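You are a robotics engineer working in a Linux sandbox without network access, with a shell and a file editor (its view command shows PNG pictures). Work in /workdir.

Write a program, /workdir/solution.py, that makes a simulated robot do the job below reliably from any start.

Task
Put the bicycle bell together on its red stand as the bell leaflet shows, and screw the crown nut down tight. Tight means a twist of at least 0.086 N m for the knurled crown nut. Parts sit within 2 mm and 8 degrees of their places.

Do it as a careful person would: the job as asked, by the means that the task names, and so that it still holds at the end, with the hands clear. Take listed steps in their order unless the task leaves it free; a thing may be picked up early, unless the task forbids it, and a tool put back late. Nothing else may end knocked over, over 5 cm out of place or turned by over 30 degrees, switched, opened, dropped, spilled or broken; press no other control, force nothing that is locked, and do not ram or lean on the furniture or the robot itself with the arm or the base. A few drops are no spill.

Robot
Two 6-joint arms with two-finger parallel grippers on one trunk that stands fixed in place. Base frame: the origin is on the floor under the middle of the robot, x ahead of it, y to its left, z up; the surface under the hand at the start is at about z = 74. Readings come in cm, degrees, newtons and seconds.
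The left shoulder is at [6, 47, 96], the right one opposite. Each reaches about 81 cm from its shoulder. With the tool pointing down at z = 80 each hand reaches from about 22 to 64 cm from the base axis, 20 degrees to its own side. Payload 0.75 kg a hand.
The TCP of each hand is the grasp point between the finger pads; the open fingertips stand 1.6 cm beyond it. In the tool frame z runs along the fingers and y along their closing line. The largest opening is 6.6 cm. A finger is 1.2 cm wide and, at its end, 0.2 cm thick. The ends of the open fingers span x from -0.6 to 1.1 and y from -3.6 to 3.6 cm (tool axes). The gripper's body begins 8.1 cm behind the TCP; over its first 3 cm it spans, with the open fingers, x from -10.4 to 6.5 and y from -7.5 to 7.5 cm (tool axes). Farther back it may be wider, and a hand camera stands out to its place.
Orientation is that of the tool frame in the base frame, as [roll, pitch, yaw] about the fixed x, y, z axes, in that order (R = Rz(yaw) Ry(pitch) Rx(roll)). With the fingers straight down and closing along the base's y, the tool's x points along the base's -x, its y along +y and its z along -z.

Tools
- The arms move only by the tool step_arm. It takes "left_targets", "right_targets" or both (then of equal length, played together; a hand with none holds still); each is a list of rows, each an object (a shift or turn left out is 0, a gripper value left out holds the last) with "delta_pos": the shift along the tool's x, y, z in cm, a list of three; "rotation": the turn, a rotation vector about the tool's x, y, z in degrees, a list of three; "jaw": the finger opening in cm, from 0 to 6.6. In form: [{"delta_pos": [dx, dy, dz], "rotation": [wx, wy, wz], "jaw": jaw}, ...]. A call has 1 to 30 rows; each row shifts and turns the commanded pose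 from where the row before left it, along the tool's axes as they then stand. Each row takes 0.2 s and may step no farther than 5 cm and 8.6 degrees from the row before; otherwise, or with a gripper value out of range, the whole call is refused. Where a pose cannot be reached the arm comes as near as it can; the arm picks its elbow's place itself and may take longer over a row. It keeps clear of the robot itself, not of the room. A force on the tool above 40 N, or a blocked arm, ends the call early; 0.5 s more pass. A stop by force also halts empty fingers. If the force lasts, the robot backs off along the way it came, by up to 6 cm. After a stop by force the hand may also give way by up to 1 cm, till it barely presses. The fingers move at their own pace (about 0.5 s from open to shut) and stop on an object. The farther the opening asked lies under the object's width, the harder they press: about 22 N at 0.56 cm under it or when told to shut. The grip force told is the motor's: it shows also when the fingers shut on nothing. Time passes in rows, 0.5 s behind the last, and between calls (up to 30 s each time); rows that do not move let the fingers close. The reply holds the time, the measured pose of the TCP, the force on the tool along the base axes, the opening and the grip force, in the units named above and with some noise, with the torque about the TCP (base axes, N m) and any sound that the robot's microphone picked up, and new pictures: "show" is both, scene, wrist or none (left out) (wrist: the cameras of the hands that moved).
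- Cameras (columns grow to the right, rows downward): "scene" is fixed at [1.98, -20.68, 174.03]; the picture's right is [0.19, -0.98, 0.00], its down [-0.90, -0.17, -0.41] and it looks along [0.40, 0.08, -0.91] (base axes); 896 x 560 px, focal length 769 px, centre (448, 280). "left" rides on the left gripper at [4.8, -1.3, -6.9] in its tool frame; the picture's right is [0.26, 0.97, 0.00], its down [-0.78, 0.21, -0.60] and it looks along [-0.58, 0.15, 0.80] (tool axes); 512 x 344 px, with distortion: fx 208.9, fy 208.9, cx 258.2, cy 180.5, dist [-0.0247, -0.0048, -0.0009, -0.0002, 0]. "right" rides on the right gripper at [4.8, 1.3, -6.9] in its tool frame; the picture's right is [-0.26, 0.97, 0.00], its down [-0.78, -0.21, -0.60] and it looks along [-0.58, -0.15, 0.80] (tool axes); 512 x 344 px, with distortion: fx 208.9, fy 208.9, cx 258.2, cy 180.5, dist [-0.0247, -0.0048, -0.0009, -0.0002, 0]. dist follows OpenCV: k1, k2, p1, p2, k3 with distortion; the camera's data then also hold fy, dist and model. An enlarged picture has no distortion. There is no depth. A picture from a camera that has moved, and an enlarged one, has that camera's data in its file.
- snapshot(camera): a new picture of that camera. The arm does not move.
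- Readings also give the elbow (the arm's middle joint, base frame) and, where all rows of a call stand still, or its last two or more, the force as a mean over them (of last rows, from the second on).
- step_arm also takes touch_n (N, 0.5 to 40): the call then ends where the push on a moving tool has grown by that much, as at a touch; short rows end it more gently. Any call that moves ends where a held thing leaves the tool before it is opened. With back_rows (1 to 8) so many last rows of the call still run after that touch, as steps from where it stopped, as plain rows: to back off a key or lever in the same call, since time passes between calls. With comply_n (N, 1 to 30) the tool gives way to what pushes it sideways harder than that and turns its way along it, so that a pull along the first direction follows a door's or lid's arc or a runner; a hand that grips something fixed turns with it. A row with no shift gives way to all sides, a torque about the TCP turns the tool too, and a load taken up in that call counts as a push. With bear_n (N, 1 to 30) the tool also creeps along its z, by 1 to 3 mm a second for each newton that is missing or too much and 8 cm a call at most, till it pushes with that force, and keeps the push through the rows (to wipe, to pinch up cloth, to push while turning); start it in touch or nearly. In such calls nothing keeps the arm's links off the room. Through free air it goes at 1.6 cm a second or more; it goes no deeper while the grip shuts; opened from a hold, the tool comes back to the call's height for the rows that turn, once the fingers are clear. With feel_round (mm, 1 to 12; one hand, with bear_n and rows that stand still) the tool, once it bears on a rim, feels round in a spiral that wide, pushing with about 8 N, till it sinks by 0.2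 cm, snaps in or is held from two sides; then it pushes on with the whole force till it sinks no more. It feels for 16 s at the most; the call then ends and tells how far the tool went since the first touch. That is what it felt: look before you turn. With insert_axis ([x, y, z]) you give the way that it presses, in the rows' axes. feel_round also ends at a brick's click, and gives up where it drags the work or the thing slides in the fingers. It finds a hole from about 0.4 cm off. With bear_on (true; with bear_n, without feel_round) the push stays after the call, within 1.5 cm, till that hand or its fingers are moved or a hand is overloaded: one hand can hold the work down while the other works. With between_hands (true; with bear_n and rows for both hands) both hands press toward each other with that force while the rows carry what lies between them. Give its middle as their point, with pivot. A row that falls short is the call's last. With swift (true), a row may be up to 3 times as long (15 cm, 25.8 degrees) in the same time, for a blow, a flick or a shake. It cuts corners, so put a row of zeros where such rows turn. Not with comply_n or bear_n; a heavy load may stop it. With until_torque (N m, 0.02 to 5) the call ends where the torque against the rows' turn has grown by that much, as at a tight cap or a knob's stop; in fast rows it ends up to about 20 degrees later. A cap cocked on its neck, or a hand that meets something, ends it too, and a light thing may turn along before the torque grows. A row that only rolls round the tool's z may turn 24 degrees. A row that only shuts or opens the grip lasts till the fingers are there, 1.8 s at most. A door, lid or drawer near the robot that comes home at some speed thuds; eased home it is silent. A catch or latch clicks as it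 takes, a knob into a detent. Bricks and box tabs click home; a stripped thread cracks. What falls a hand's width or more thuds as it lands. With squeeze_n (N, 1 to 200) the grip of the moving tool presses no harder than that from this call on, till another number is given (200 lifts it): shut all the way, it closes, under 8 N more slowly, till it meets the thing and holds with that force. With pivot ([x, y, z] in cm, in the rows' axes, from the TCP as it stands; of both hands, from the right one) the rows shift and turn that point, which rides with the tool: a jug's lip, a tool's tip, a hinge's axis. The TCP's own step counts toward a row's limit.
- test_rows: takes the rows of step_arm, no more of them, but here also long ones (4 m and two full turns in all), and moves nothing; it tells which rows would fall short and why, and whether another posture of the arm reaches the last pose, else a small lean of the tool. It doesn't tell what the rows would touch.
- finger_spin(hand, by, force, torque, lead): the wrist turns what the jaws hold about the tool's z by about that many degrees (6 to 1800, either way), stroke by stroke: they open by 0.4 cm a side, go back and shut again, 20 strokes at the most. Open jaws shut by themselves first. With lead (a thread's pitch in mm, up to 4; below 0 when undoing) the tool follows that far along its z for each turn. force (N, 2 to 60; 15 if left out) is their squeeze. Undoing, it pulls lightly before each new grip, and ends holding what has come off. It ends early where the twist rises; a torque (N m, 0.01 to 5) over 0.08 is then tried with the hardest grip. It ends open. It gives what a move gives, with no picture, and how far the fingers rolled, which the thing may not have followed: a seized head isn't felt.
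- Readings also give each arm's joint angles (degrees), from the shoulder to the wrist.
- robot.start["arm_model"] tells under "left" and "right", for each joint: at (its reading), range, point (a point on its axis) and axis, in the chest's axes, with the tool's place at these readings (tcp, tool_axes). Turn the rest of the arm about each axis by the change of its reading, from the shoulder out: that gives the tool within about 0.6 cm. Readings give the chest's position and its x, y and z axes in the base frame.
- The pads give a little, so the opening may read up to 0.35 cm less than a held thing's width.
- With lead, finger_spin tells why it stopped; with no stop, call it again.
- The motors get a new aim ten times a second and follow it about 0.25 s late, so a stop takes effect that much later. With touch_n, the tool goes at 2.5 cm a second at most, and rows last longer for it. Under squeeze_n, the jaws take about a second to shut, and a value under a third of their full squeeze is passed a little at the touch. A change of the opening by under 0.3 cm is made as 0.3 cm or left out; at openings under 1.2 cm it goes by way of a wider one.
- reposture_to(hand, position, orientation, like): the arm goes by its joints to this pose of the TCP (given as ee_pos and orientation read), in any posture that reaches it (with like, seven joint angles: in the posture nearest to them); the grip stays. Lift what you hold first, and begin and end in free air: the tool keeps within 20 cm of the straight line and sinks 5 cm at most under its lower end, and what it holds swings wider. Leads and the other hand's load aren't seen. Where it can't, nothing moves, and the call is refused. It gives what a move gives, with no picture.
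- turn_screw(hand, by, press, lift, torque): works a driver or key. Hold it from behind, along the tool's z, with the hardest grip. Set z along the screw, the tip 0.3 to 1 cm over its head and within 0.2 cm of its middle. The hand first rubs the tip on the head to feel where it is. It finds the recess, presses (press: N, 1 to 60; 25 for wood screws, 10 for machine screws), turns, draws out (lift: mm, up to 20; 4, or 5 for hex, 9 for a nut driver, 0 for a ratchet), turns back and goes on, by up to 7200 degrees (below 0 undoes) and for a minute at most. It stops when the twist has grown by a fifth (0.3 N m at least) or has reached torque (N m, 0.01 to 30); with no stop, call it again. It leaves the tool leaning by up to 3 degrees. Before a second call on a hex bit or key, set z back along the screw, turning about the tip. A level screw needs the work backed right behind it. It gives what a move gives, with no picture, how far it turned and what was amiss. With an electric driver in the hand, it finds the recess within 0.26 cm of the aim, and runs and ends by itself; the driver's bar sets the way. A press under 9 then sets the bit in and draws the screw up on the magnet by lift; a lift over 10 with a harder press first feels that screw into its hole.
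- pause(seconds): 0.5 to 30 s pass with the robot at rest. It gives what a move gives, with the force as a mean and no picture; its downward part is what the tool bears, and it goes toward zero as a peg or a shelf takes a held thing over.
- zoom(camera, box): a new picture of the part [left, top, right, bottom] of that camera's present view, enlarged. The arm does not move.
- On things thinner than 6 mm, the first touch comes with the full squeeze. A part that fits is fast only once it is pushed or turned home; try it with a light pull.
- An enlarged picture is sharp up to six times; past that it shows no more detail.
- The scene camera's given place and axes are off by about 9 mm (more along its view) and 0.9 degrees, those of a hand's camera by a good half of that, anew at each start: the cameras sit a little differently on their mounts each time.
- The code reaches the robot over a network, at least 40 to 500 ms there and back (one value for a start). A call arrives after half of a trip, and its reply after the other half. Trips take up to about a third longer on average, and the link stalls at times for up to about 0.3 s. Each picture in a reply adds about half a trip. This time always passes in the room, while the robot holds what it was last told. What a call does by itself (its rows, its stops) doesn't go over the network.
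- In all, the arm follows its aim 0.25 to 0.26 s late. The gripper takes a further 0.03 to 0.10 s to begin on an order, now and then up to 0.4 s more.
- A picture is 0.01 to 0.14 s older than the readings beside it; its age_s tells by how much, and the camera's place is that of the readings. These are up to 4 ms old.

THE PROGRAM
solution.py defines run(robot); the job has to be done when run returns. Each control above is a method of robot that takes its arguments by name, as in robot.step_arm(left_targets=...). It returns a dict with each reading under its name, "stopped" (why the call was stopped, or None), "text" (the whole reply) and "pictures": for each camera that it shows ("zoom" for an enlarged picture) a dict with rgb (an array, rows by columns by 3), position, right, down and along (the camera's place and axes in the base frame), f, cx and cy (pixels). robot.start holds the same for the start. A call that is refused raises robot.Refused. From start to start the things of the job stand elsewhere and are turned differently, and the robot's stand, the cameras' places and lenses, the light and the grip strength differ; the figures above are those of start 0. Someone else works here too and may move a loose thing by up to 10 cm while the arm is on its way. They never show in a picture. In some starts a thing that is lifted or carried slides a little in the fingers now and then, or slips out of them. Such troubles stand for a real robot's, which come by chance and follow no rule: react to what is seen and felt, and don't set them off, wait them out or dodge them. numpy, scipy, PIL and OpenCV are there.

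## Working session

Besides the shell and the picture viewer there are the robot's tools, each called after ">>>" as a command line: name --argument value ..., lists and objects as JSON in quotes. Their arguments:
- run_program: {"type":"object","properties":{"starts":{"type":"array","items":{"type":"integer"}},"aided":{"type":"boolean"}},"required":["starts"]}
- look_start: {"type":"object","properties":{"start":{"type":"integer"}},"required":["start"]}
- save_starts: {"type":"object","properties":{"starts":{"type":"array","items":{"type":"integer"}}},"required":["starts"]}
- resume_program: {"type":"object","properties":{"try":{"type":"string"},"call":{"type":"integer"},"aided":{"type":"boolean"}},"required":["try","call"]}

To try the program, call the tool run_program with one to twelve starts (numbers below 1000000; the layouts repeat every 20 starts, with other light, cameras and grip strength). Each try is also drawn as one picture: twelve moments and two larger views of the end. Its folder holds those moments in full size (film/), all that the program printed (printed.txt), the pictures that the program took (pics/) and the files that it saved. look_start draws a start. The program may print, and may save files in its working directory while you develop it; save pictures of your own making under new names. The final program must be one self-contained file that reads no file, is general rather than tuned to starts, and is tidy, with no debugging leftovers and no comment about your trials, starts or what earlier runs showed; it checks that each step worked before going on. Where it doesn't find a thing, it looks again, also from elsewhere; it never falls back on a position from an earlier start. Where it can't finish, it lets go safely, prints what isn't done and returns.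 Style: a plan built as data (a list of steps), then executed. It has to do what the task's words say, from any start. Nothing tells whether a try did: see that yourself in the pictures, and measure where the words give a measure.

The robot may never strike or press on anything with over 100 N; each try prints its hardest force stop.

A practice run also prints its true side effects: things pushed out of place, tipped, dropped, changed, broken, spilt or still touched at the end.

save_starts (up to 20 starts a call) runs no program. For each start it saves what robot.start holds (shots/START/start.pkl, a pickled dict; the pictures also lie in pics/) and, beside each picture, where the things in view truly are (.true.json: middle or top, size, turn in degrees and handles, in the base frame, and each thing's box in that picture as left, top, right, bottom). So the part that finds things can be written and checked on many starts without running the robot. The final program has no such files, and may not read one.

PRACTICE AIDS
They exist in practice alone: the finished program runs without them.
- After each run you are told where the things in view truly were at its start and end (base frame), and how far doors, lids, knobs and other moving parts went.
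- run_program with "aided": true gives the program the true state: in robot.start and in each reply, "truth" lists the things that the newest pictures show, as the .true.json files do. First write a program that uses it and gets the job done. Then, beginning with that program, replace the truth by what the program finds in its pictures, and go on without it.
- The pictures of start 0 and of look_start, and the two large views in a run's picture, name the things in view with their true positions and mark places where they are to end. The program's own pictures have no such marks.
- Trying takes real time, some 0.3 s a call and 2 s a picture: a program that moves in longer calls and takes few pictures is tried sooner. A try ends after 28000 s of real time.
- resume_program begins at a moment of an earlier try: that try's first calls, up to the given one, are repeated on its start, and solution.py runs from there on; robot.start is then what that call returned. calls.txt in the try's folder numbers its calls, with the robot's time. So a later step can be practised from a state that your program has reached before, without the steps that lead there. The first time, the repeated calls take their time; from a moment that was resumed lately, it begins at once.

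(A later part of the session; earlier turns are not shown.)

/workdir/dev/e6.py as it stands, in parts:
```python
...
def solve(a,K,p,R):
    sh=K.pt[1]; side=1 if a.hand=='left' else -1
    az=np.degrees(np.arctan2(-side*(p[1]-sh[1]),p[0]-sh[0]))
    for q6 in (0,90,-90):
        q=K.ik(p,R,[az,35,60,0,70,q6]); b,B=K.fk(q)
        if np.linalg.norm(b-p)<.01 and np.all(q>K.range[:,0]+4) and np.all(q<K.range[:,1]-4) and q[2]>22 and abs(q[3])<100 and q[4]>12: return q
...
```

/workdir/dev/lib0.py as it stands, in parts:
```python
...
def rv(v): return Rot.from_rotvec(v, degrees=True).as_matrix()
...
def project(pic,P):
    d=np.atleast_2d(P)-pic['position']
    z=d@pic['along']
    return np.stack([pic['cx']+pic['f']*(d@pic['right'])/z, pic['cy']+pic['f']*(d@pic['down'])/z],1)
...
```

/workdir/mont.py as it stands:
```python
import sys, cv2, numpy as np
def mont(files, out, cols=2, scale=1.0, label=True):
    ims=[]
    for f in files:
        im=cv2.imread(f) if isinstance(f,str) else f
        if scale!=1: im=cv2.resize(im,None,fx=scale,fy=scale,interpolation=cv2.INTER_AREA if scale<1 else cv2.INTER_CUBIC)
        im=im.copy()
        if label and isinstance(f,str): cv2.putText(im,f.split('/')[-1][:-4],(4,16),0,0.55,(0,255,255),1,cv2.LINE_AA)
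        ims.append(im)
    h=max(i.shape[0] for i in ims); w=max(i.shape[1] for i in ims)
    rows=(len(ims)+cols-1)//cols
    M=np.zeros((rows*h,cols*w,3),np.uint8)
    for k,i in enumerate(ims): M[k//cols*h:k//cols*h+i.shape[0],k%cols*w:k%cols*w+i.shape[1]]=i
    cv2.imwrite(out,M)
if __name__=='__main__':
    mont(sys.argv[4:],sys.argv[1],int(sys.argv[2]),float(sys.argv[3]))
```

```bash
cd /workdir; ls -d runs/*
```

```text
runs/002_start14
runs/003_start14
runs/004_start0
runs/005_start0
runs/006_start0
runs/007_start0
runs/008_start0
runs/009_start13
runs/009_start18
runs/009_start3
```

```bash
cd /workdir; python3 mont.py pics/a.png 4 1 runs/009_start13/r{00,01,02,03,04,05,07,08,09,10,11}_4.png runs/009_start13/r05_1.5.png
```

```text
(no output)
```

View /workdir/pics/a.png

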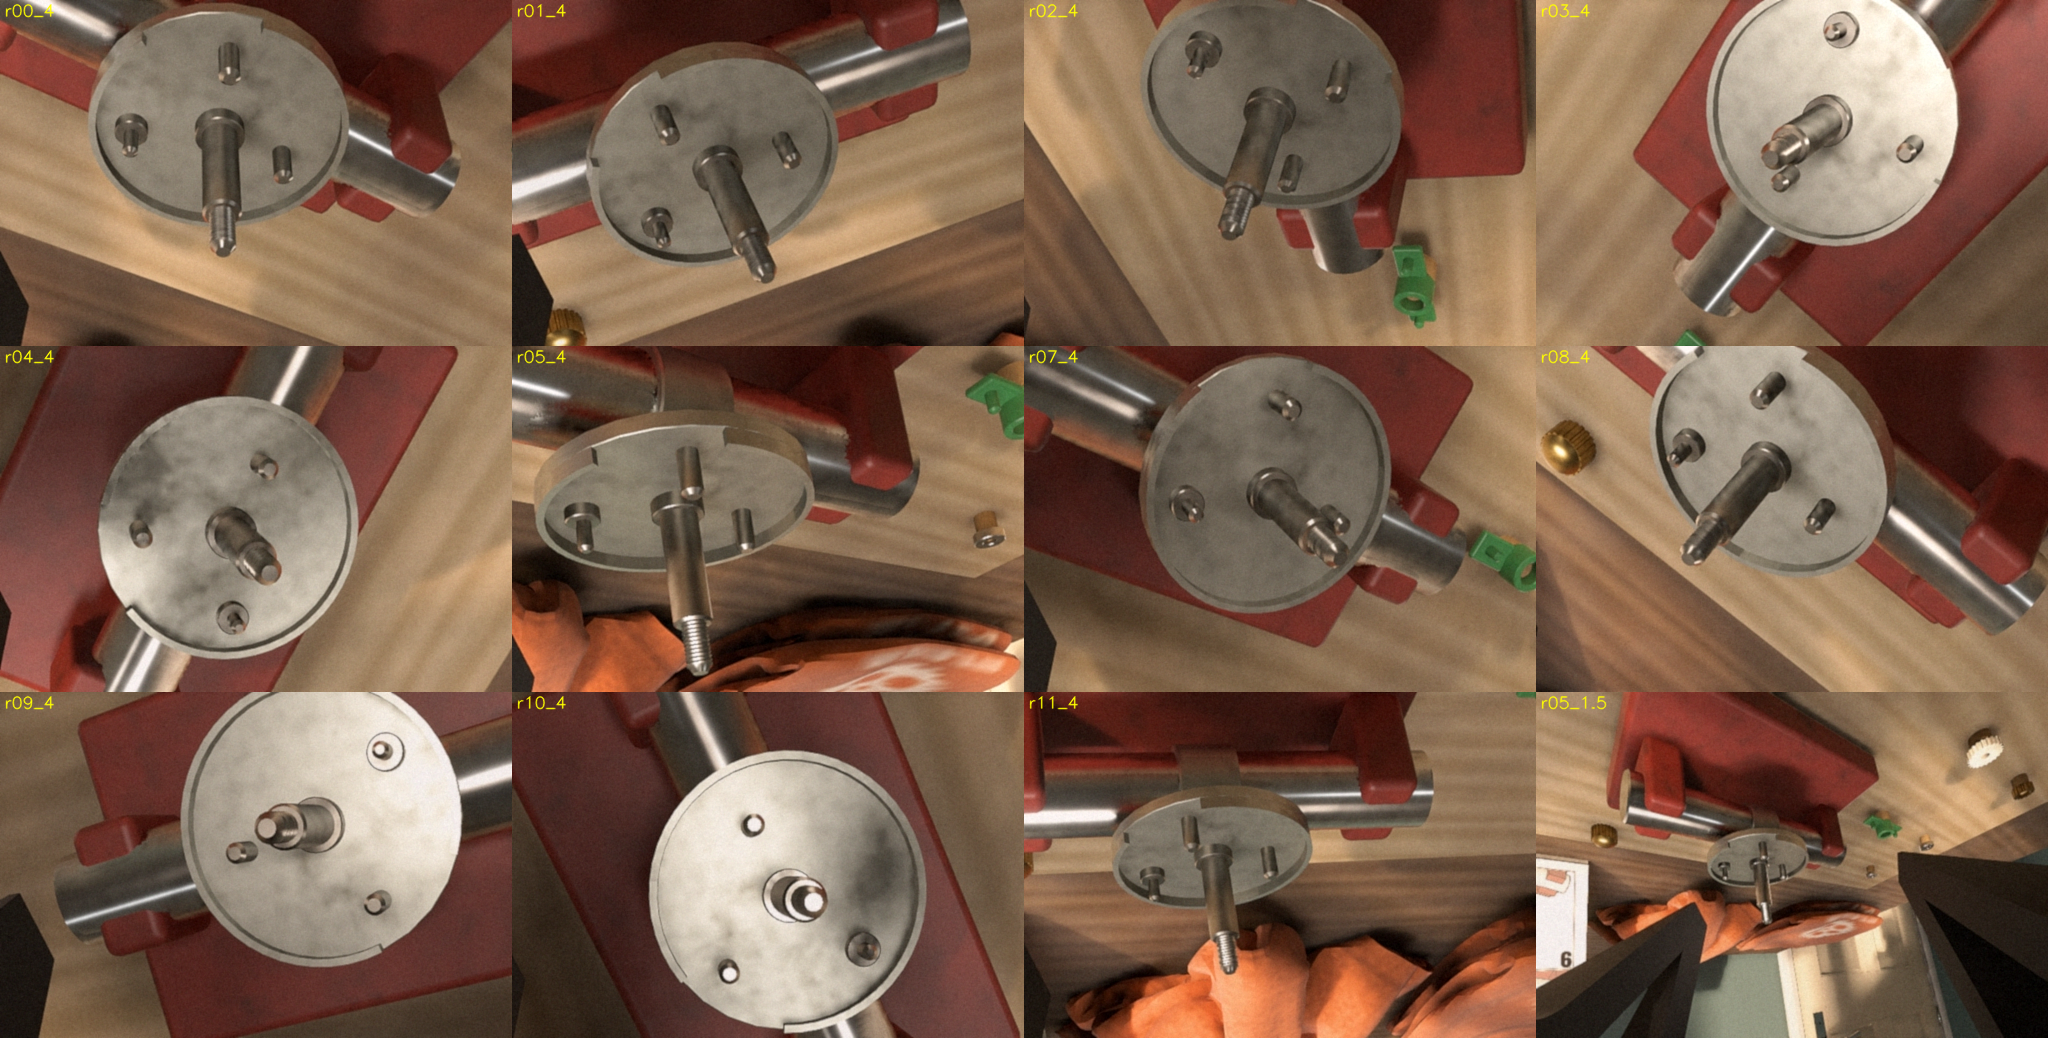

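```bash
cd /workdir; cat > ba0.py <<'EOF'
exec(open('dev/lib0.py').read())
from scipy.optimize import least_squares
L={d['name']:d for d in pickle.load(open('runs/009_start13/log.pkl','rb'))}
print({k:v for k,v in L['r00_4'].items() if k not in('reading','cmd')}, cv2.imread('runs/009_start13/r00_4.png').shape)
O={'r00':[(224,249),(230,77),(284,175),(129,149)],'r01':[(253,274),(156,136),(282,160),(149,243)],'r02':[(206,232),(311,94),(263,187),(170,73)],
'r03':[(236,155),(370,153),(245,184),(295,33)],'r04':[(268,227),(143,194),(270,125),(237,280)],'r05':[(189,326),(180,148),(233,200),(73,203)],
'r09':[(267,136),(378,210),(237,161),(379,57)],'r10':[(302,209),(218,280),(242,132),(354,256)]}
X0=np.array([[39,1,84.6],[37.5,0,82.3],[39,2.3,82.3],[40,-1,82.3]])
def res(x):
    X=x[:12].reshape(4,3); out=[]
    for i,(n,uv) in enumerate(O.items()):
        d=L[n+'_4']; e=x[12+6*i:18+6*i]; Q=rv(e[3:])
        pic=dict(d,position=d['position']+e[:3],right=Q@d['right'],down=Q@d['down'],along=Q@d['along'])
        out+=[(project(pic,X)-uv).ravel()/1.5,e[:3]/.7,e[3:]/3]
    return np.concatenate(out)
r=least_squares(res,np.r_[X0.ravel(),np.zeros(48)]); print(r.cost); X=r.x[:12].reshape(4,3); print(X, X-X[0]); print(r.x[12:].reshape(-1,6))
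EOF
python3 ba0.py; python3 mont.py pics/a.png 3 1.3 runs/009_start13/{r00,r04,r06,r10,r11,l03}_1.5.png
```

```text
{'position': array([29.61, -5.49, 95.14]), 'right': array([-0.509,  0.857,  0.072]), 'down': array([0.561, 0.268, 0.783]), 'along': array([ 0.652,  0.439, -0.618]), 'f': 830.5, 'cx': 268.1, 'cy': 340.2, 'age_s': 0.085, 'name': 'r00_4'} (346, 512, 3)
4.92215860809424
[[39.545  0.15  83.906]
 [37.665 -0.624 81.361]
 [39.423  1.691 81.145]
 [40.269 -1.524 81.185]] [[ 0.     0.     0.   ]
 [-1.88  -0.774 -2.545]
 [-0.122  1.541 -2.761]
 [ 0.725 -1.674 -2.721]]
[[ 0.108 -0.253 -0.321  0.613 -0.804  0.321]
 [ 0.432 -0.076 -0.045  0.182  0.93   0.737]
 [ 0.055  0.132  0.094 -0.707  0.254 -0.765]
 [-0.013  0.226 -0.051 -0.295 -0.803 -0.596]
 [ 0.173 -0.17  -0.066 -0.004 -0.798 -0.199]
 [-0.583 -0.09   0.093  0.117  1.964  1.608]
 [-0.012  0.031 -0.02   0.887  0.093 -0.679]
 [-0.161  0.201  0.316 -0.736 -1.351 -0.561]]
```

View /workdir/pics/a.png

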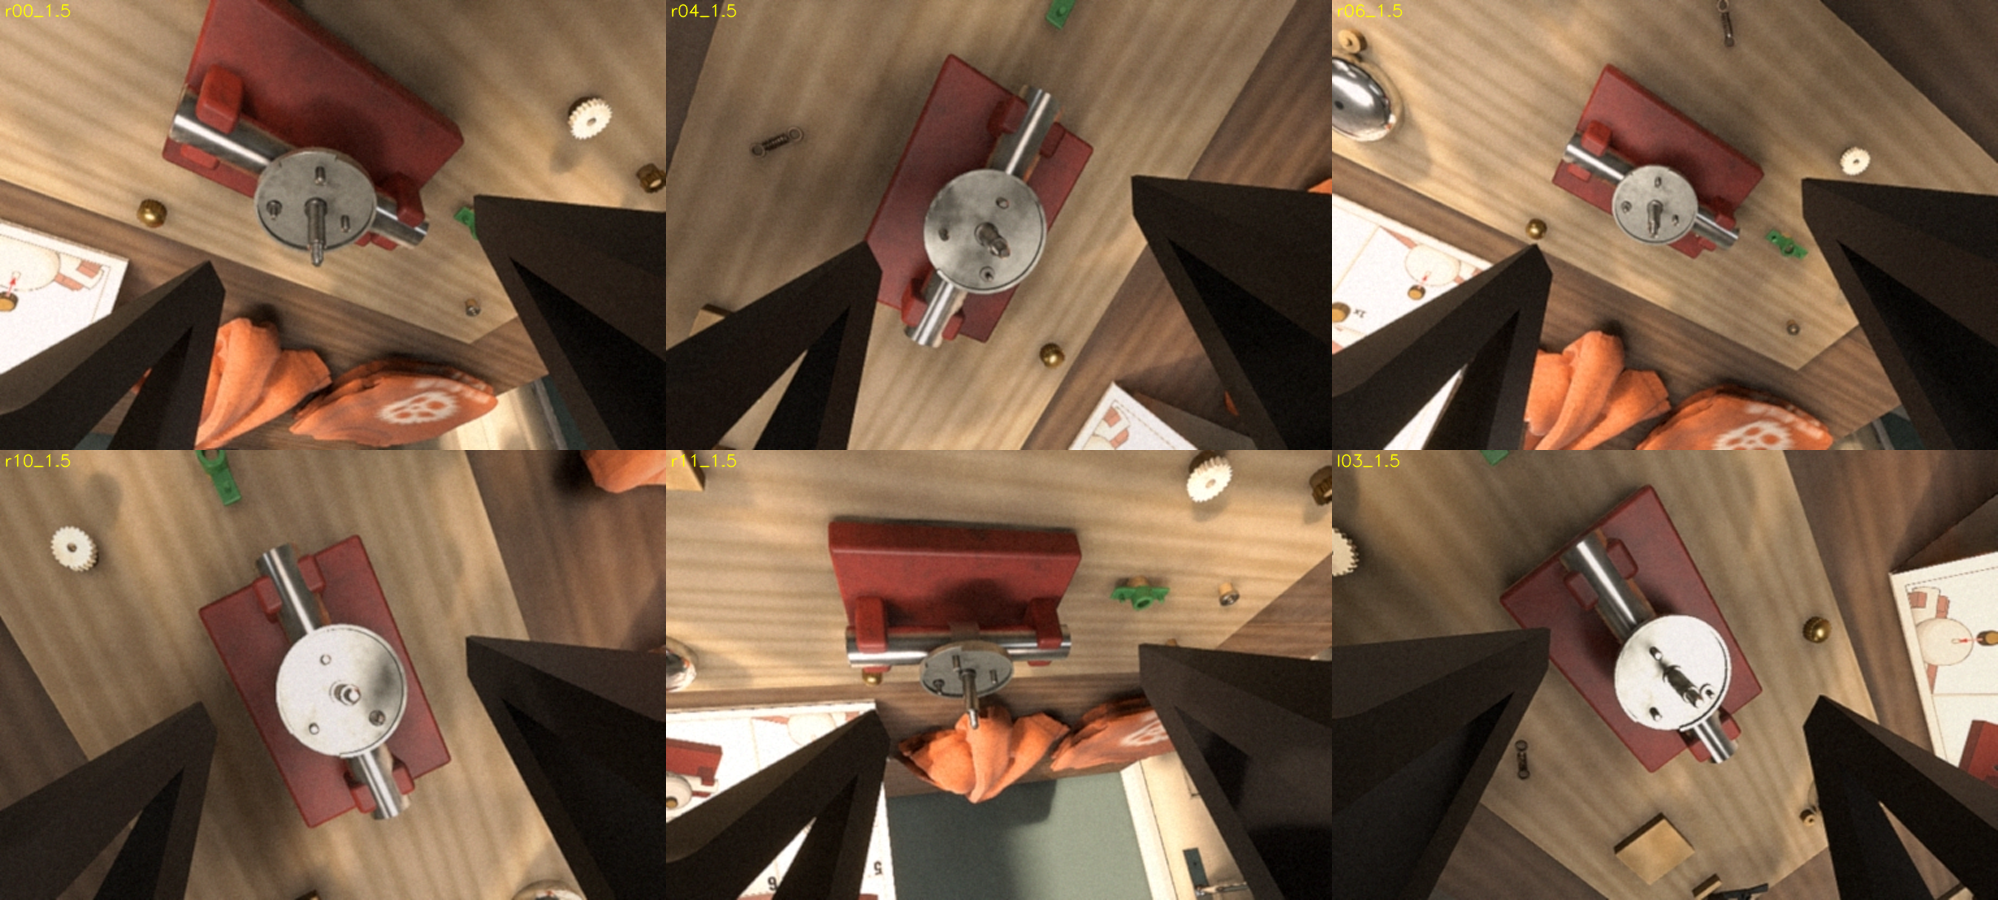

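```bash
cd /workdir; cat > dev/geo.py <<'EOF'
import numpy as np
import cv2
from scipy.spatial import ConvexHull, cKDTree
from scipy.spatial.transform import Rotation

# Lengths are in cm and angles in degrees. A pose is a 4 x 4 matrix.

UP = np.array([0.0, 0.0, 1.0])
RNG = np.random.default_rng(0)


# ---------------------------------------------------------------- poses

def unit(v):
    v = np.asarray(v, float)
    return v / np.maximum(np.linalg.norm(v, axis=-1, keepdims=True), 1e-12)


def turn(vector):
    return Rotation.from_rotvec(np.array(vector, float), degrees=True).as_matrix()


def turn_vector(matrix):
    return Rotation.from_matrix(matrix).as_rotvec(degrees=True)


def pose(position=(0, 0, 0), axes=None):
    result = np.eye(4)
    result[:3, 3] = position
    if axes is not None:
        result[:3, :3] = axes
    return result


def spun(yaw, position=(0, 0, 0)):
    return pose(position, turn([0, 0, yaw]))


def inverse(a):
    return pose(-a[:3, :3].T @ a[:3, 3], a[:3, :3].T)


def apply(a, points):
    return np.asarray(points, float) @ a[:3, :3].T + a[:3, 3]


def nudge(step, pivot):
    """The motion that turns by step[3:] about the pivot and then shifts by step[:3]."""
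    axes = turn(step[3:])
    return pose(pivot + step[:3] - axes @ pivot, axes)


def gap(a, b, pivot):
    """The step that takes the pose b to the pose a."""
    motion = a @ inverse(b)
    return np.r_[apply(motion, pivot) - pivot, turn_vector(motion[:3, :3])]


def slant(a):
    return np.degrees(np.arccos(np.clip(a[2, 2], -1, 1)))


def heading(a):
    return np.degrees(np.arctan2(a[1, 0] - a[0, 1], a[0, 0] + a[1, 1]))


def wrap(angle, period=360):
    return (angle + period / 2) % period - period / 2


# ---------------------------------------------------------------- meshes

class Mesh:
    """Triangles, and edges as (start, end, normal of one face, normal of the other).

    An edge's weights say how much it counts in a picture as an outline and as a crease."""

    def __init__(self, triangles, edges, weights):
        self.triangles, self.edges, self.weights = triangles, edges, weights

    def __add__(self, other):
        return Mesh(np.concatenate([self.triangles, other.triangles]), np.concatenate([self.edges, other.edges]),
                    np.concatenate([self.weights, other.weights]))

    def at(self, where):
        edges = self.edges @ where[:3, :3].T
        edges[:, :2] += where[:3, 3]
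        return Mesh(apply(where, self.triangles), edges, self.weights)

    def weighted(self, factor):
        return Mesh(self.triangles, self.edges, self.weights * factor)

    def cloud(self, spacing):
        """Points spread over the surface."""
        a, b, c = self.triangles.transpose(1, 0, 2)
        area = np.cumsum(np.linalg.norm(np.cross(b - a, c - a), axis=1)) / 2
        count = int(4 * area[-1] / spacing ** 2) + 1
        face = np.searchsorted(area, np.linspace(0, area[-1], count, endpoint=False))
        share = np.random.default_rng(0).dirichlet([1, 1, 1], count)
        points = np.concatenate([np.einsum('nk,nkd->nd', share, self.triangles[face]), a])
        return points[np.unique(np.round(points / spacing), axis=0, return_index=True)[1]]


def join(meshes):
    return sum(meshes[1:], meshes[0])


def loft(rings, crease=0.6):
    """The skin over a stack of anticlockwise rings of points."""
    a = np.asarray(rings, float)
    b = np.roll(a, -1, axis=1)
    normal = unit(np.cross(b[1:] - a[:-1], a[1:] - b[:-1]))
    edges = np.concatenate([np.stack(group, axis=2).reshape(-1, 4, 3) for group in (
        (a[1:-1], b[1:-1], normal[:-1], normal[1:]), (a[:-1], a[1:], np.roll(normal, 1, axis=1), normal))])
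    bend = np.sum(edges[:, 2] * edges[:, 3], axis=1)
    real = (np.linalg.norm(edges[:, 0] - edges[:, 1], axis=1) > 1e-6) & (bend < 0.99999)
    triangles = np.concatenate([np.stack(group, axis=2).reshape(-1, 3, 3) for group in (
        (a[:-1], b[:-1], b[1:]), (a[:-1], b[1:], a[1:]))])
    sides = triangles[:, 1:] - triangles[:, :1]
    solid = np.linalg.norm(np.cross(sides[:, 0], sides[:, 1]), axis=1) > 1e-9
    weights = np.stack([np.ones(len(edges)), crease * (bend < 0.82)], axis=1)
    return Mesh(triangles[solid], edges[real], weights[real])


def circle(count, start=0.0, end=360.0):
    angle = np.radians(np.linspace(start, end, count, endpoint=end - start < 360))
    return np.stack([np.cos(angle), np.sin(angle)], axis=1)


def lathe(profile, centre=(0, 0), count=24, crease=0.6):
    """A solid of revolution from (radius, z) pairs, which run outward below and inward above."""
    return loft([np.c_[radius * circle(count) + centre, np.full(count, z)] for radius, z in profile], crease)


def tube(inner, outer, bottom, top, centre=(0, 0), count=24):
    return lathe([(inner, bottom), (outer, bottom), (outer, top), (inner, top), (inner, bottom), (outer, bottom)],
                 centre, count)


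def pin(radius, bottom, top, chamfer, centre=(0, 0)):
    return lathe([(0, bottom), (radius, bottom), (radius, top - chamfer), (radius - chamfer, top), (0, top)], centre, 20)


def prism(outline, bottom, top, crease=0.6):
    outline = np.asarray(outline, float)
    middle = np.tile(outline.mean(axis=0), (len(outline), 1))
    layers = ((middle, bottom), (outline, bottom), (outline, top), (middle, top))
    return loft([np.c_[ring, np.full(len(ring), z)] for ring, z in layers], crease)


def box(x0, x1, y0, y1, z0, z1, crease=0.6):
    return prism([(x0, y0), (x1, y0), (x1, y1), (x0, y1)], z0, z1, crease)


def soft_box(x0, x1, y0, y1, z0, z1, radius):
    """A box with rounded edges, which show only in its outline."""
    corners = np.repeat([(x1 - radius, y1 - radius), (x0 + radius, y1 - radius),
                         (x0 + radius, y0 + radius), (x1 - radius, y0 + radius)], 3, axis=0)
    outward = np.concatenate([circle(3, start, start + 90) for start in (0, 90, 180, 270)])
    layers = [(corners + outward * radius * c, (z0 + radius if k < 3 else z1 - radius) + radius * s)
              for k, (c, s) in enumerate(np.r_[circle(3, -80, 0), circle(3, 0, 80)])]
    middle = np.tile(corners.mean(axis=0), (12, 1))
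    return loft([np.c_[ring, np.full(12, z)] for ring, z in [(middle, z0), *layers, (middle, z1)]], 0)
EOF
cat > dev/vis.py <<'EOF'


# ---------------------------------------------------------------- pictures

class View:
    """A picture without distortion, and the pose of the camera that took it."""

    def __init__(self, picture, camera):
        self.rgb, self.camera = picture['rgb'], camera
        self.f, self.centre = picture['f'], np.array([picture['cx'], picture['cy']]) - 0.5
        self.size = np.array(self.rgb.shape[1::-1])
        smooth = cv2.GaussianBlur(self.rgb.astype(np.float32), (0, 0), 1.0)
        self.slopes = [cv2.Sobel(smooth, cv2.CV_32F, dx, 1 - dx, scale=1 / 8) for dx in (1, 0)]

    @property
    def eye(self):
        return self.camera[:3, 3]

    def project(self, points):
        """Pixels and depths."""
        local = apply(inverse(self.camera), points)
        return self.centre + self.f * local[..., :2] / np.maximum(local[..., 2:], 0.1), local[..., 2]

    def rays(self, pixels):
        flat = (np.asarray(pixels, float) - self.centre) / self.f
        return np.concatenate([flat, np.ones_like(flat[..., :1])], axis=-1) @ self.camera[:3, :3].T

    def on_level(self, pixels, z):
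        rays = self.rays(pixels)
        return self.eye + rays * (z - self.eye[2]) / rays[..., 2:]

    def inside(self, pixels, margin=3):
        return np.all((pixels >= margin) & (pixels < self.size - 1 - margin), axis=-1)

    def facing(self, mesh):
        """The mesh's triangles that face the camera, as pixels and depths."""
        t = mesh.triangles
        pixels, depth = self.project(t[np.sum(np.cross(t[:, 1] - t[:, 0], t[:, 2] - t[:, 0]) * (self.eye - t[:, 0]), 1) > 0])
        keep = (depth.min(1) > 0.5) & np.all((pixels.max(1) > 0) & (pixels.min(1) < self.size), axis=1)
        return pixels[keep], depth[keep]

    def hidden(self, points, mesh):
        pixels, depth = self.project(points)
        corners, corner_depth = self.facing(mesh)
        low, high = corners.min(1), corners.max(1)
        u, v = pixels[:, :1], pixels[:, 1:]
        i, j = np.nonzero((u > low[:, 0]) & (u < high[:, 0]) & (v > low[:, 1]) & (v < high[:, 1]))
        spokes = corners[j] - pixels[i, None]
        a, b = np.roll(spokes, -1, axis=1), np.roll(spokes, -2, axis=1)
        share = a[..., 1] * b[..., 0] - a[..., 0] * b[..., 1]
        share /= np.maximum(share.sum(1, keepdims=True), 1e-9)
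        covered = (share.min(1) >= 0) & (np.sum(share / corner_depth[j], 1) * (depth[i] - 0.04) > 1)
        return np.isin(np.arange(len(points)), i[covered])

    def mask(self, mesh):
        image = np.zeros(self.rgb.shape[:2], np.uint8)
        for corners in np.round(self.facing(mesh)[0] * 8).astype(np.int32):
            cv2.fillConvexPoly(image, corners, 1, shift=3)
        return image > 0

    def outline(self, mesh, cover=None, spacing=4.0):
        """Points on the edges that can be seen: points, normals in the picture, weights, edge numbers, shares."""
        start, end, left, right = mesh.edges.transpose(1, 0, 2)
        sight = self.eye - (start + end) / 2
        faces = (np.sum(left * sight, 1) > 0).astype(int) + (np.sum(right * sight, 1) > 0)
        weight = np.where(faces == 1, mesh.weights[:, 0], mesh.weights[:, 1] * (faces == 2))
        (a, depth_a), (b, depth_b) = self.project(start), self.project(end)
        length = np.linalg.norm(b - a, axis=1) * (weight > 0) * (np.minimum(depth_a, depth_b) > 1)
        total = np.cumsum(length)
        marks = np.arange(spacing / 2, total[-1], spacing)
        edge = np.searchsorted(total, marks)
        share = 1 - (total[edge] - marks) / length[edge]
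        points = start[edge] + (end - start)[edge] * share[:, None]
        keep = self.inside(self.project(points)[0])
        keep[keep] = ~self.hidden(points[keep], mesh if cover is None else mesh + cover)
        edge = edge[keep]
        return points[keep], unit((b - a)[edge])[:, ::-1] * (1, -1), weight[edge], edge, share[keep]

    def steps(self, points, normals, reach):
        """Where colour steps lie along each normal, in pixels from the point, and how clear they are (0 to 1)."""
        offsets = np.arange(-reach - 1, reach + 2)
        grid = (self.project(points)[0][:, None] + offsets[:, None] * normals[:, None]).astype(np.float32)
        gx, gy = (cv2.remap(slope, grid, None, cv2.INTER_LINEAR) for slope in self.slopes)
        nx, ny = normals.T[:, :, None, None]
        across, along = np.linalg.norm(gx * nx + gy * ny, axis=2), np.linalg.norm(gy * nx - gx * ny, axis=2)
        before, here, after = across[:, :-2], across[:, 1:-1], across[:, 2:]
        peak = (here >= before) & (here > after)
        clear = np.maximum(here - 1.3 * along[:, 1:-1], 0) ** 2
        fine = np.clip((after - before) / np.maximum(2 * (2 * here - before - after), 1e-6), -0.5, 0.5)
        return offsets[1:-1] + fine, peak * clear / (clear + 25)

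    def rates(self, points, normals, pivot):
        """How far each point moves along its normal, in pixels, for each part of a step about the pivot."""
        pixels, depth = self.project(points)
        inward = -np.sum(normals * (pixels - self.centre), 1) / self.f
        push = np.c_[normals, inward] @ self.camera[:3, :3].T * (self.f / depth[:, None])
        return np.c_[push, np.radians(np.cross(points - pivot, push))]


class Match:
    """Where a mesh fits the pictures, how much of its edge length is found there, and how sure that place is."""

    def __init__(self, where, score=0.0, count=0, information=None):
        self.pose, self.score, self.count, self.information = where, score, count, information


def gather(views, mesh, cover, pivot, reach, spacing):
    """Rates, weights, step offsets and step clearness for all edge points in all views."""
    found = []
    for view in views:
        points, normals, weight = view.outline(mesh, cover(view) if callable(cover) else cover, spacing)[:3]
        if len(points):
            found.append((view.rates(points, normals, pivot), weight, *view.steps(points, normals, reach)))
    return [np.concatenate(column) for column in zip(*found)] if found else None


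def search(rates, weight, clear, spread, draws=1200):
    """The step, drawn from the spread, that brings most edge points onto colour steps."""
    reach = clear.shape[1] // 2
    values, vectors = np.linalg.eigh(spread.T @ (rates.T * weight) @ rates @ spread / weight.sum())
    basis, scale = spread @ vectors, np.sqrt(np.maximum(values, 1e-9))
    rows = np.arange(len(rates)) * clear.shape[1]
    moves = (rates @ basis).T.astype(np.float32)
    best, width = np.zeros((1, len(scale))), max(scale.max() / 3.5, 1.0)
    jitter = np.ones(len(scale))
    while True:
        span = np.arange(-int(2.5 * width), int(2.5 * width) + 1)
        padded = np.pad(clear, ((0, 0), (span[-1], span[-1])))
        table = np.max([padded[:, k:k + clear.shape[1]] * np.exp(-0.5 * (s / width) ** 2) for k, s in enumerate(span)], 0)
        table = ((table - table.mean(1, keepdims=True)) * weight[:, None]).astype(np.float32).ravel()
        trials = np.r_[best, best[RNG.integers(len(best), size=draws)] + RNG.normal(size=(draws, len(scale))) * jitter]
        cells = np.clip(trials.astype(np.float32) @ moves + reach + 0.5, 0, 2 * reach).astype(int) + rows
        merit = table[cells].sum(1) / weight.sum() - 0.002 * np.sum(trials ** 2, 1)
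        best = trials[np.argsort(-merit)[:16]]
        if width <= 1.0:
            return basis @ best[0]
        jitter, width = np.minimum(0.6 * width / scale, 0.6), max(width * 0.6, 1.0)


def fit(views, mesh, guess, spread, cover=None, pivot=None, spacing=4.0):
    """Fits a mesh to pictures. The columns of spread are the likely steps about the pivot (one sigma each)."""
    pivot = guess[:3, 3].copy() if pivot is None else pivot
    spread = np.diag(spread) if np.ndim(spread) == 1 else spread
    spread = spread[:, np.any(spread != 0, axis=0)]
    found = gather(views, mesh.at(guess), cover, pivot, 1, 3 * spacing)
    if found is None:
        return Match(guess)
    reach = int(np.clip(3 * np.sqrt(np.mean(np.sum((found[0] @ spread) ** 2, 1))) + 4, 6, 90))
    rates, weight, _, clear = gather(views, mesh.at(guess), cover, pivot, reach, 1.5 * spacing)
    amount = np.linalg.lstsq(spread, search(rates, weight, clear, spread), rcond=None)[0]
    for width in (2.0, 1.2, 0.9):
        step = spread @ amount
        found = gather(views, mesh.at(nudge(step, pivot) @ guess), cover, pivot + step[:3], 6, spacing)
        if found is None:
            return Match(guess)
        rates, weight, offsets, clear = found
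        moves, base = rates @ spread, amount.copy()
        for _ in range(8):
            near = clear * np.exp(-0.5 * ((offsets - (moves @ (amount - base))[:, None]) / width) ** 2)
            total = near.sum(1)
            trust = 0.15 * weight * total / (total + 0.25)
            aim = np.sum(near * offsets, 1) / (total + 1e-9) + moves @ base
            amount = np.linalg.solve((moves.T * trust) @ moves + np.eye(len(amount)), moves.T @ (trust * aim))
    score = np.sum(weight * near.max(1)) / weight.sum()
    return Match(nudge(spread @ amount, pivot) @ guess, score, weight.sum(), (rates.T * trust) @ rates)
EOF
cat > tools.py <<'EOF'
import pickle,sys,time,glob,os
exec(open('/workdir/dev/geo.py').read()); exec(open('/workdir/dev/vis.py').read())
np.set_printoptions(precision=3, suppress=True, linewidth=200)
from mont import mont
def loadviews(run):
    V={}
    for d in pickle.load(open(run+'/log.pkl','rb')):
        d['rgb']=cv2.imread(run+'/'+d['name']+'.png')[:,:,::-1].copy()
        U,_,W=np.linalg.svd(np.stack([d['right'],d['down'],d['along']],1))
        v=View(d,pose(d['position'],U@W)); v.d=d; v.read=v.camera.copy(); V[d['name']]=v
    return V
def overlay(v,mesh,cover=None,k=2,crop=None,text='',gain=1.):
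    im=cv2.resize(np.clip(v.rgb[:,:,::-1]*gain,0,255).astype(np.uint8),None,fx=k,fy=k,interpolation=cv2.INTER_CUBIC)
    P=v.outline(mesh,cover,4./k*1.5)[0]; uv=(v.project(P)[0]+.5)*k-.5
    for p in uv: cv2.circle(im,tuple(np.round(p*4).astype(int)),3,(0,255,0),-1,cv2.LINE_AA,2)
    if crop is not None:
        c=(uv.min(0)+uv.max(0))/2 if len(uv) else np.array(im.shape[1::-1])/2
        im=cv2.getRectSubPix(im,crop,(float(c[0]),float(c[1])))
    cv2.putText(im,text,(4,16),0,.55,(0,255,255),1,cv2.LINE_AA)
    return im
def bundle(groups,build,par,free,widths=(3,2,1.5,1,1),prior=.1,cover=None):
    """groups: [views, pose, spread]; refines shape parameters and one pose for each group"""
    par=dict(par)
    for width in widths:
        M=build(par); Ms=[build({**par,k:par[k]+1e-4}) for k in free]
        n=len(free); H=np.eye(n)/prior**2; g=np.zeros(n); blocks=[]
        for G in groups:
            views,T,spread=G[:3]; A=[];B=[];W=[];Y=[]
            for v in views:
                P,N,w,e,sh=v.outline(M.at(T),cover(v) if cover else None,3.)
                if not len(P): continue
                off,cl=v.steps(P,N,int(3*width)+2); near=cl*np.exp(-.5*(off/width)**2); tot=near.sum(1)
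                R=v.rates(P,N,T[:3,3]); pt=lambda m:m.edges[e,0]*(1-sh[:,None])+m.edges[e,1]*sh[:,None]
                A.append(np.stack([np.sum(((pt(m)-pt(M))/1e-4)@T[:3,:3].T*R[:,:3],1) for m in Ms],1)); B.append(R*spread)
                W.append(w*tot/(tot+.25)); Y.append((near*off).sum(1)/(tot+1e-9))
            A,B,W,Y=map(np.concatenate,(A,B,W,Y)); C=np.linalg.inv((B.T*W)@B+np.eye(6)); AB=(A.T*W)@B
            H+=(A.T*W)@A-AB@C@AB.T; g+=A.T@(W*Y)-AB@C@(B.T@(W*Y)); blocks.append((C,AB,B.T@(W*Y)))
        d=np.linalg.solve(H,g)
        for k,x in zip(free,d): par[k]+=x
        for G,(C,AB,b) in zip(groups,blocks): G[1]=nudge(G[2]*(C@(b-AB.T@d)),G[1][:3,3])@G[1]
    sd=np.sqrt(np.diag(np.linalg.inv(H)))
    print(', '.join('%s=%.3f(%d)'%(k,par[k],s*1000) for k,s in zip(free,sd)))
    return par
EOF
cat > stand0.py <<'EOF'
from tools import *
def stand(p):
    class q: pass
    q.__dict__; P=type('P',(),p)
    m=[soft_box(P.x0,P.x1,-P.yw,P.yw,0,P.h,P.br)]
    m.append(lathe([(0,-P.bl),(P.rb,-P.bl),(P.rb,P.bl),(0,P.bl)],count=32).at(pose((0,0,P.zb),turn([90,0,0]))))
    for s in (1,-1):
        y0,y1=sorted((s*P.sy0,s*P.sy1))
        m.append(soft_box(P.sx0,P.sx1,y0,y1,P.h-.3,P.sz,P.sr)); m.append(soft_box(-P.sx1,-P.sx0,y0,y1,P.h-.3,P.sz,P.sr))
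    m.append(lathe([(0,P.z0),(P.R,P.z0),(P.R,P.zp),(0,P.zp)],count=48))
    arc=circle(40,P.g0*100,P.g1*100)
    m.append(loft([np.array([[*(a*P.Ri),P.zp],[*(a*P.Ri),P.zr],[*(a*P.R),P.zr],[*(a*P.R),P.zp]]) for a in arc]))
    m.append(lathe([(0,P.zp),(P.cr,P.zp),(P.cr,P.cz),(0,P.cz)]))
    m.append(pin(P.pr,P.cz,P.pz,P.pc)); m.append(pin(P.tr,P.pz,P.tz,P.tc))
    m.append(pin(P.Lr,P.zp,P.Lz,P.Lc,(P.Lx,P.Ly))); m.append(pin(P.Gr,P.zp,P.Gz,P.Gc,(P.Gx,P.Gy)))
    m.append(pin(P.Sr,P.Kz,P.Sz,P.Sc,(P.Sx,P.Sy))); m.append(lathe([(0,P.zp),(P.Kr,P.zp),(P.Kr,P.Kz),(0,P.Kz)],(P.Sx,P.Sy)))
    return join(m)
par=dict(x0=-5.5,x1=3.5,yw=6.5,h=1.2,br=.2,bl=6.3,rb=1.11,zb=4.2,sy0=4.2,sy1=5.7,sx0=.8,sx1=1.6,sz=4.7,sr=.2,z0=5.9,zp=6.2,zr=6.5,R=2.7,Ri=2.55,g0=-1.05,g1=1.85,
 cr=.48,cz=6.4,pr=.37,pz=8.7,pc=.05,tr=.25,tz=9.7,tc=.1,Lr=.2,Lz=7.15,Lc=.08,Lx=-1.85,Ly=-.76,Gr=.2,Gz=6.95,Gc=.08,Gx=-.12,Gy=1.52,Sr=.13,Sz=7.,Sc=.06,Sx=.72,Sy=-1.65,Kr=.33,Kz=6.4)
if __name__=='__main__':
    V=loadviews('runs/009_start13'); M=stand(par); ims=[]
    for n in ['r00','r04','r05','r10','r11','r09']:
        t=time.time()
        m=fit([V[n+'_1.5']],M,pose((39.5,.15,74.2)),np.array([.4,.4,.4,2,2,2]),pivot=np.array([39.5,.15,82]))
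        print(n,m.score,m.pose[:3,3],turn_vector(m.pose[:3,:3]),time.time()-t)
        ims.append(overlay(V[n+'_1.5'],M.at(m.pose),k=2,crop=(660,560)))
    mont(ims,'pics/a.png',3)
EOF
python3 stand0.py
```

```text
r00 0.38474127514129114 [38.932  0.078 74.425] [-0.524  1.643 -1.801] 0.0611119270324707
r04 0.41052754211754555 [38.659  0.335 74.75 ] [-0.657  2.235 -1.675] 0.059345245361328125
r05 0.35463633871477324 [40.496 -0.143 74.582] [ 0.315 -0.173 -3.166] 0.053139448165893555
r10 0.32697459334177076 [39.68   0.001 74.935] [-3.045 -5.012  1.014] 0.051079750061035156
r11 0.2424048656463045 [39.708 -0.737 74.258] [-0.55  -1.379 -2.473] 0.03404831886291504
r09 0.3732101135375282 [39.977 -0.244 74.688] [-0.293 -5.717  0.127] 0.04841160774230957
```

View /workdir/pics/a.png

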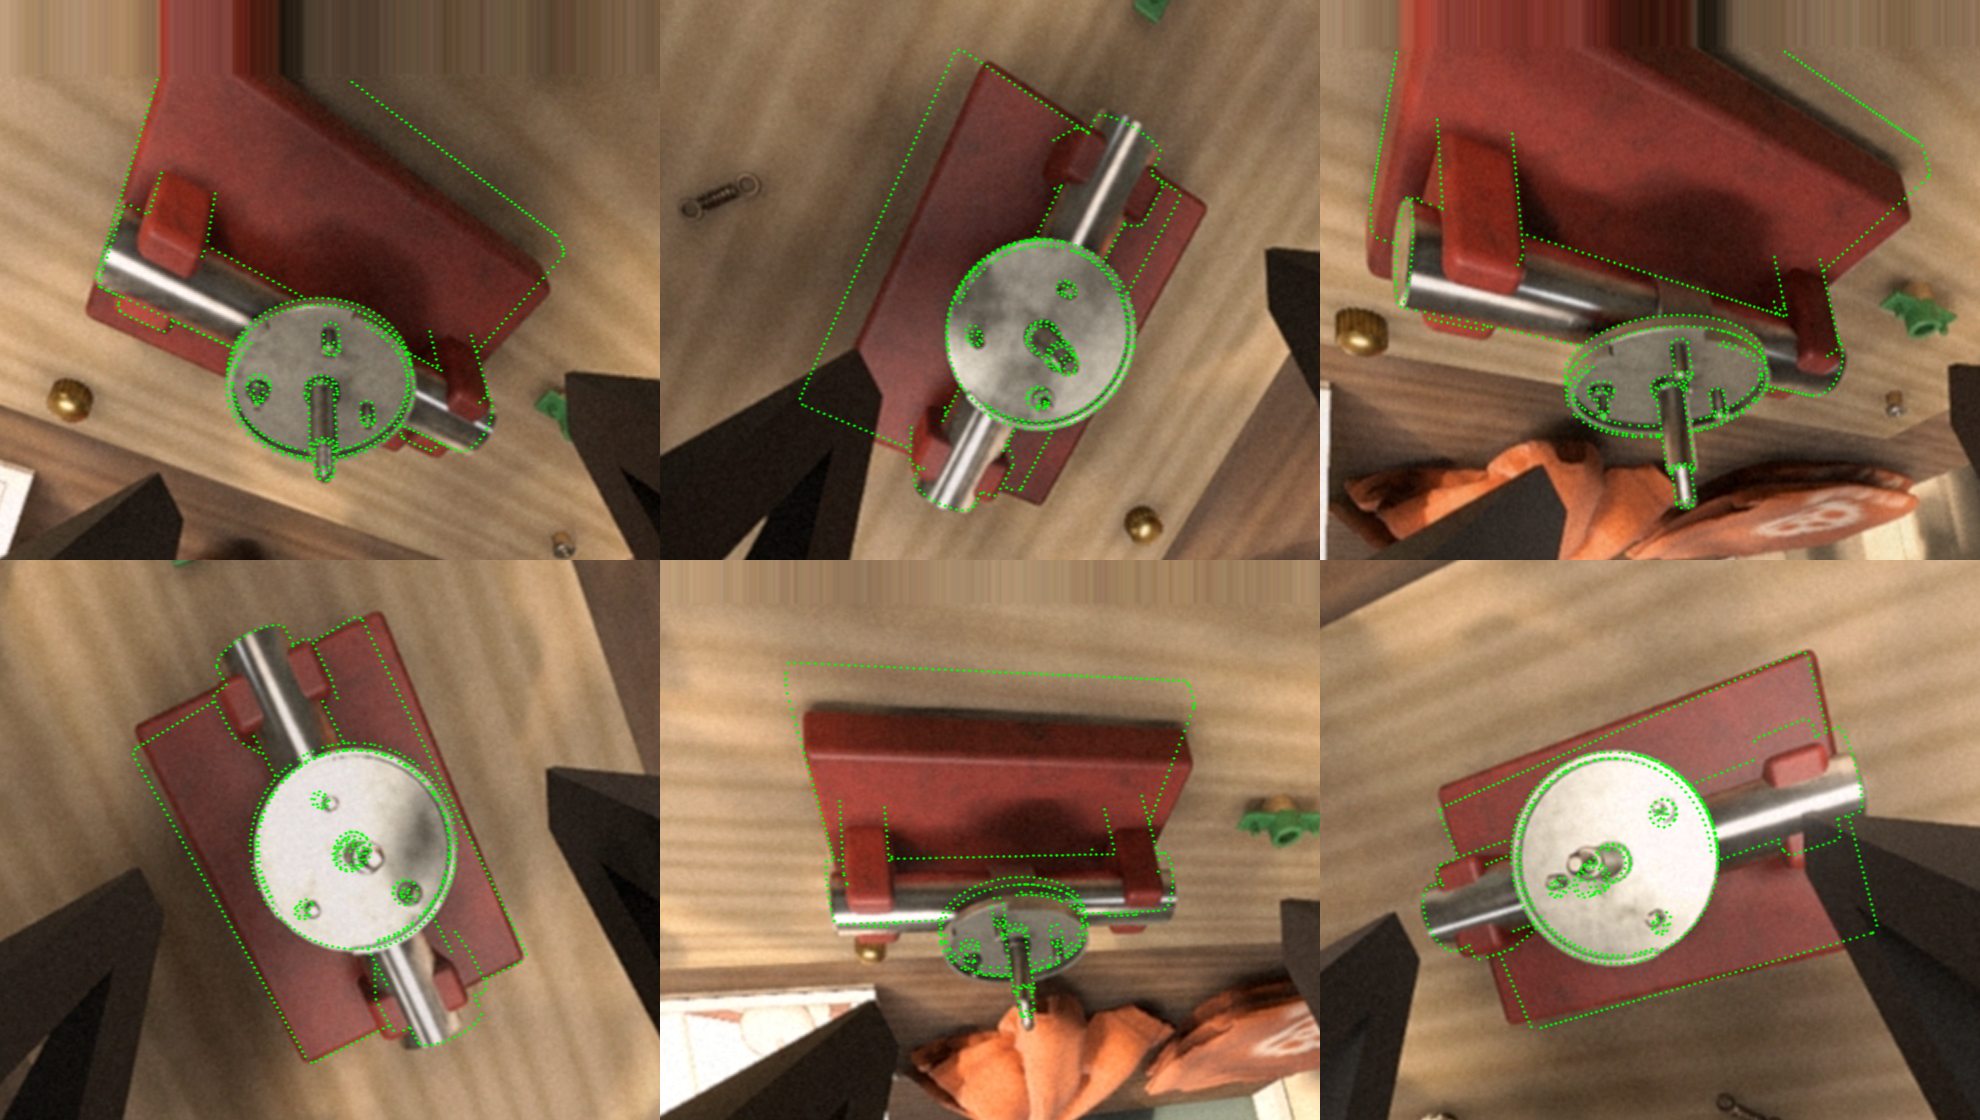

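```bash
cd /workdir; cat > stand1.py <<'EOF'
from stand0 import *
par.update(x0=-4.5,x1=4.5,zb=4.4,sz=4.9)
G=[]
for run,S in (('runs/009_start13',(39,1,74.9)),('runs/009_start3',(39,6,74.9)),('runs/009_start18',(39,-9,74.9))):
    V=loadviews(run)
    for n in V:
        if n.endswith('_4'): G.append([[V[n[:-1]+'1.5'],V[n]],pose(S),np.array([.5,.5,.5,3,3,3]),run,n,S])
def refit(M,wide):
    for g in G:
        c=np.array(g[5])+[0,0,7]; best=None
        for k in range(3 if wide else 1):
            m=fit(g[0][:1],M,g[1],np.array([.6,.6,.6,2,2,2])*(1 if wide else .3),pivot=c)
            if best is None or m.score>best.score: best=m
        m=fit(g[0],M,best.pose,np.array([.1,.1,.1,1,1,1]),pivot=c); g[1]=m.pose; g[6:]=[m.score]
    print(np.array([g[6] for g in G]).round(2))
free=[k for k in par if k not in ('x0','x1','yw')]
for it in range(3):
    refit(stand(par),it<2)
    good=[g for g in G if g[6]>np.percentile([g[6] for g in G],25)]
    par=bundle(good,stand,par,free,widths=(4,3,2,1.5) if it==0 else (2,1.5,1,1))
pickle.dump((par,[(g[3],g[4],g[1],g[5],g[6]) for g in G]),open('stand.pkl','wb'))
M=stand(par)
mont([overlay(g[0][i%2],M.at(g[1]),k=2,crop=(660,560),text=g[4]) for i,g in enumerate(G[11:17])],'pics/a.png',3)
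EOF
time python3 stand1.py
```

```text
[0.37 0.39 0.38 0.42 0.51 0.39 0.4  0.41 0.43 0.56 0.36 0.4  0.4  0.41 0.41 0.47 0.35 0.42 0.35 0.39 0.48 0.51 0.35 0.3  0.39 0.35 0.44 0.5  0.4  0.44 0.41 0.45 0.56 0.35 0.4  0.4  0.44 0.49 0.49
 0.38 0.37 0.48 0.52 0.34 0.37 0.38 0.32 0.39 0.43 0.36 0.42 0.5  0.31 0.36 0.24 0.1  0.15 0.47 0.1  0.4  0.1  0.13 0.57 0.14]
h=1.849(12), br=0.192(8), bl=6.460(2), rb=1.062(0), zb=4.384(7), sy0=4.281(2), sy1=5.838(2), sx0=0.816(3), sx1=1.504(1), sz=5.183(8), sr=0.218(4), z0=5.993(7), zp=6.286(7), zr=6.530(7), R=2.736(0), Ri=2.608(0), g0=-1.034(2), g1=1.851(1), cr=0.529(0), cz=6.450(8), pr=0.378(0), pz=8.806(8), pc=0.028(0), tr=0.250(0), tz=9.785(8), tc=0.098(1), Lr=0.186(0), Lz=7.137(8), Lc=0.049(1), Lx=-1.752(1), Ly=-0.800(0), Gr=0.200(0), Gz=7.068(8), Gc=0.042(1), Gx=-0.110(0), Gy=1.524(0), Sr=0.178(0), Sz=7.099(8), Sc=0.100(2), Sx=0.844(1), Sy=-1.641(0), Kr=0.306(0), Kz=6.388(8)
[0.41 0.38 0.43 0.46 0.53 0.48 0.47 0.44 0.48 0.51 0.42 0.44 0.42 0.44 0.48 0.5  0.41 0.48 0.47 0.4  0.51 0.55 0.41 0.42 0.44 0.43 0.5  0.52 0.47 0.48 0.46 0.48 0.55 0.42 0.46 0.44 0.46 0.52 0.51
 0.42 0.48 0.5  0.56 0.4  0.4  0.42 0.37 0.46 0.46 0.4  0.52 0.54 0.39 0.44 0.27 0.12 0.15 0.5  0.11 0.48 0.09 0.13 0.54 0.15]
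h=1.840(9), br=0.216(6), bl=6.436(2), rb=1.059(0), zb=4.245(6), sy0=4.242(2), sy1=5.838(2), sx0=0.656(5), sx1=1.503(1), sz=5.082(7), sr=0.273(3), z0=5.829(7), zp=6.117(7), zr=6.414(7), R=2.724(0), Ri=2.575(0), g0=-1.020(2), g1=1.851(2), cr=0.535(0), cz=6.352(7), pr=0.383(0), pz=8.640(7), pc=0.021(0), tr=0.244(0), tz=9.622(7), tc=0.102(1), Lr=0.203(0), Lz=6.993(7), Lc=0.077(1), Lx=-1.717(0), Ly=-0.806(0), Gr=0.205(0), Gz=6.941(7), Gc=0.038(1), Gx=-0.105(0), Gy=1.511(0), Sr=0.163(1), Sz=6.924(7), Sc=0.044(2), Sx=0.885(0), Sy=-1.625(0), Kr=0.334(0), Kz=6.149(7)
[0.52 0.39 0.54 0.57 0.61 0.55 0.56 0.54 0.59 0.68 0.48 0.56 0.53 0.57 0.64 0.57 0.51 0.56 0.59 0.51 0.66 0.64 0.47 0.53 0.56 0.53 0.57 0.61 0.56 0.55 0.56 0.59 0.7  0.51 0.57 0.53 0.61 0.65 0.61
 0.52 0.59 0.66 0.65 0.47 0.51 0.5  0.43 0.54 0.54 0.48 0.58 0.65 0.46 0.57 0.28 0.12 0.14 0.63 0.12 0.58 0.08 0.13 0.68 0.15]
h=1.784(9), br=0.288(5), bl=6.383(2), rb=1.053(0), zb=4.161(6), sy0=4.210(1), sy1=5.788(2), sx0=0.505(9), sx1=1.490(1), sz=4.997(7), sr=0.272(3), z0=5.733(6), zp=6.020(6), zr=6.319(6), R=2.701(0), Ri=2.551(0), g0=-1.018(2), g1=1.852(2), cr=0.529(0), cz=6.288(7), pr=0.381(0), pz=8.518(7), pc=0.010(0), tr=0.242(0), tz=9.502(7), tc=0.102(1), Lr=0.202(0), Lz=6.890(7), Lc=0.079(1), Lx=-1.702(0), Ly=-0.801(0), Gr=0.203(0), Gz=6.843(7), Gc=0.039(1), Gx=-0.103(0), Gy=1.497(0), Sr=0.149(0), Sz=6.806(7), Sc=-0.003(1), Sx=0.902(0), Sy=-1.600(0), Kr=0.350(0), Kz=6.037(7)
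real	1m7.556s
user	2m10.725s
sys	0m0.651s
```

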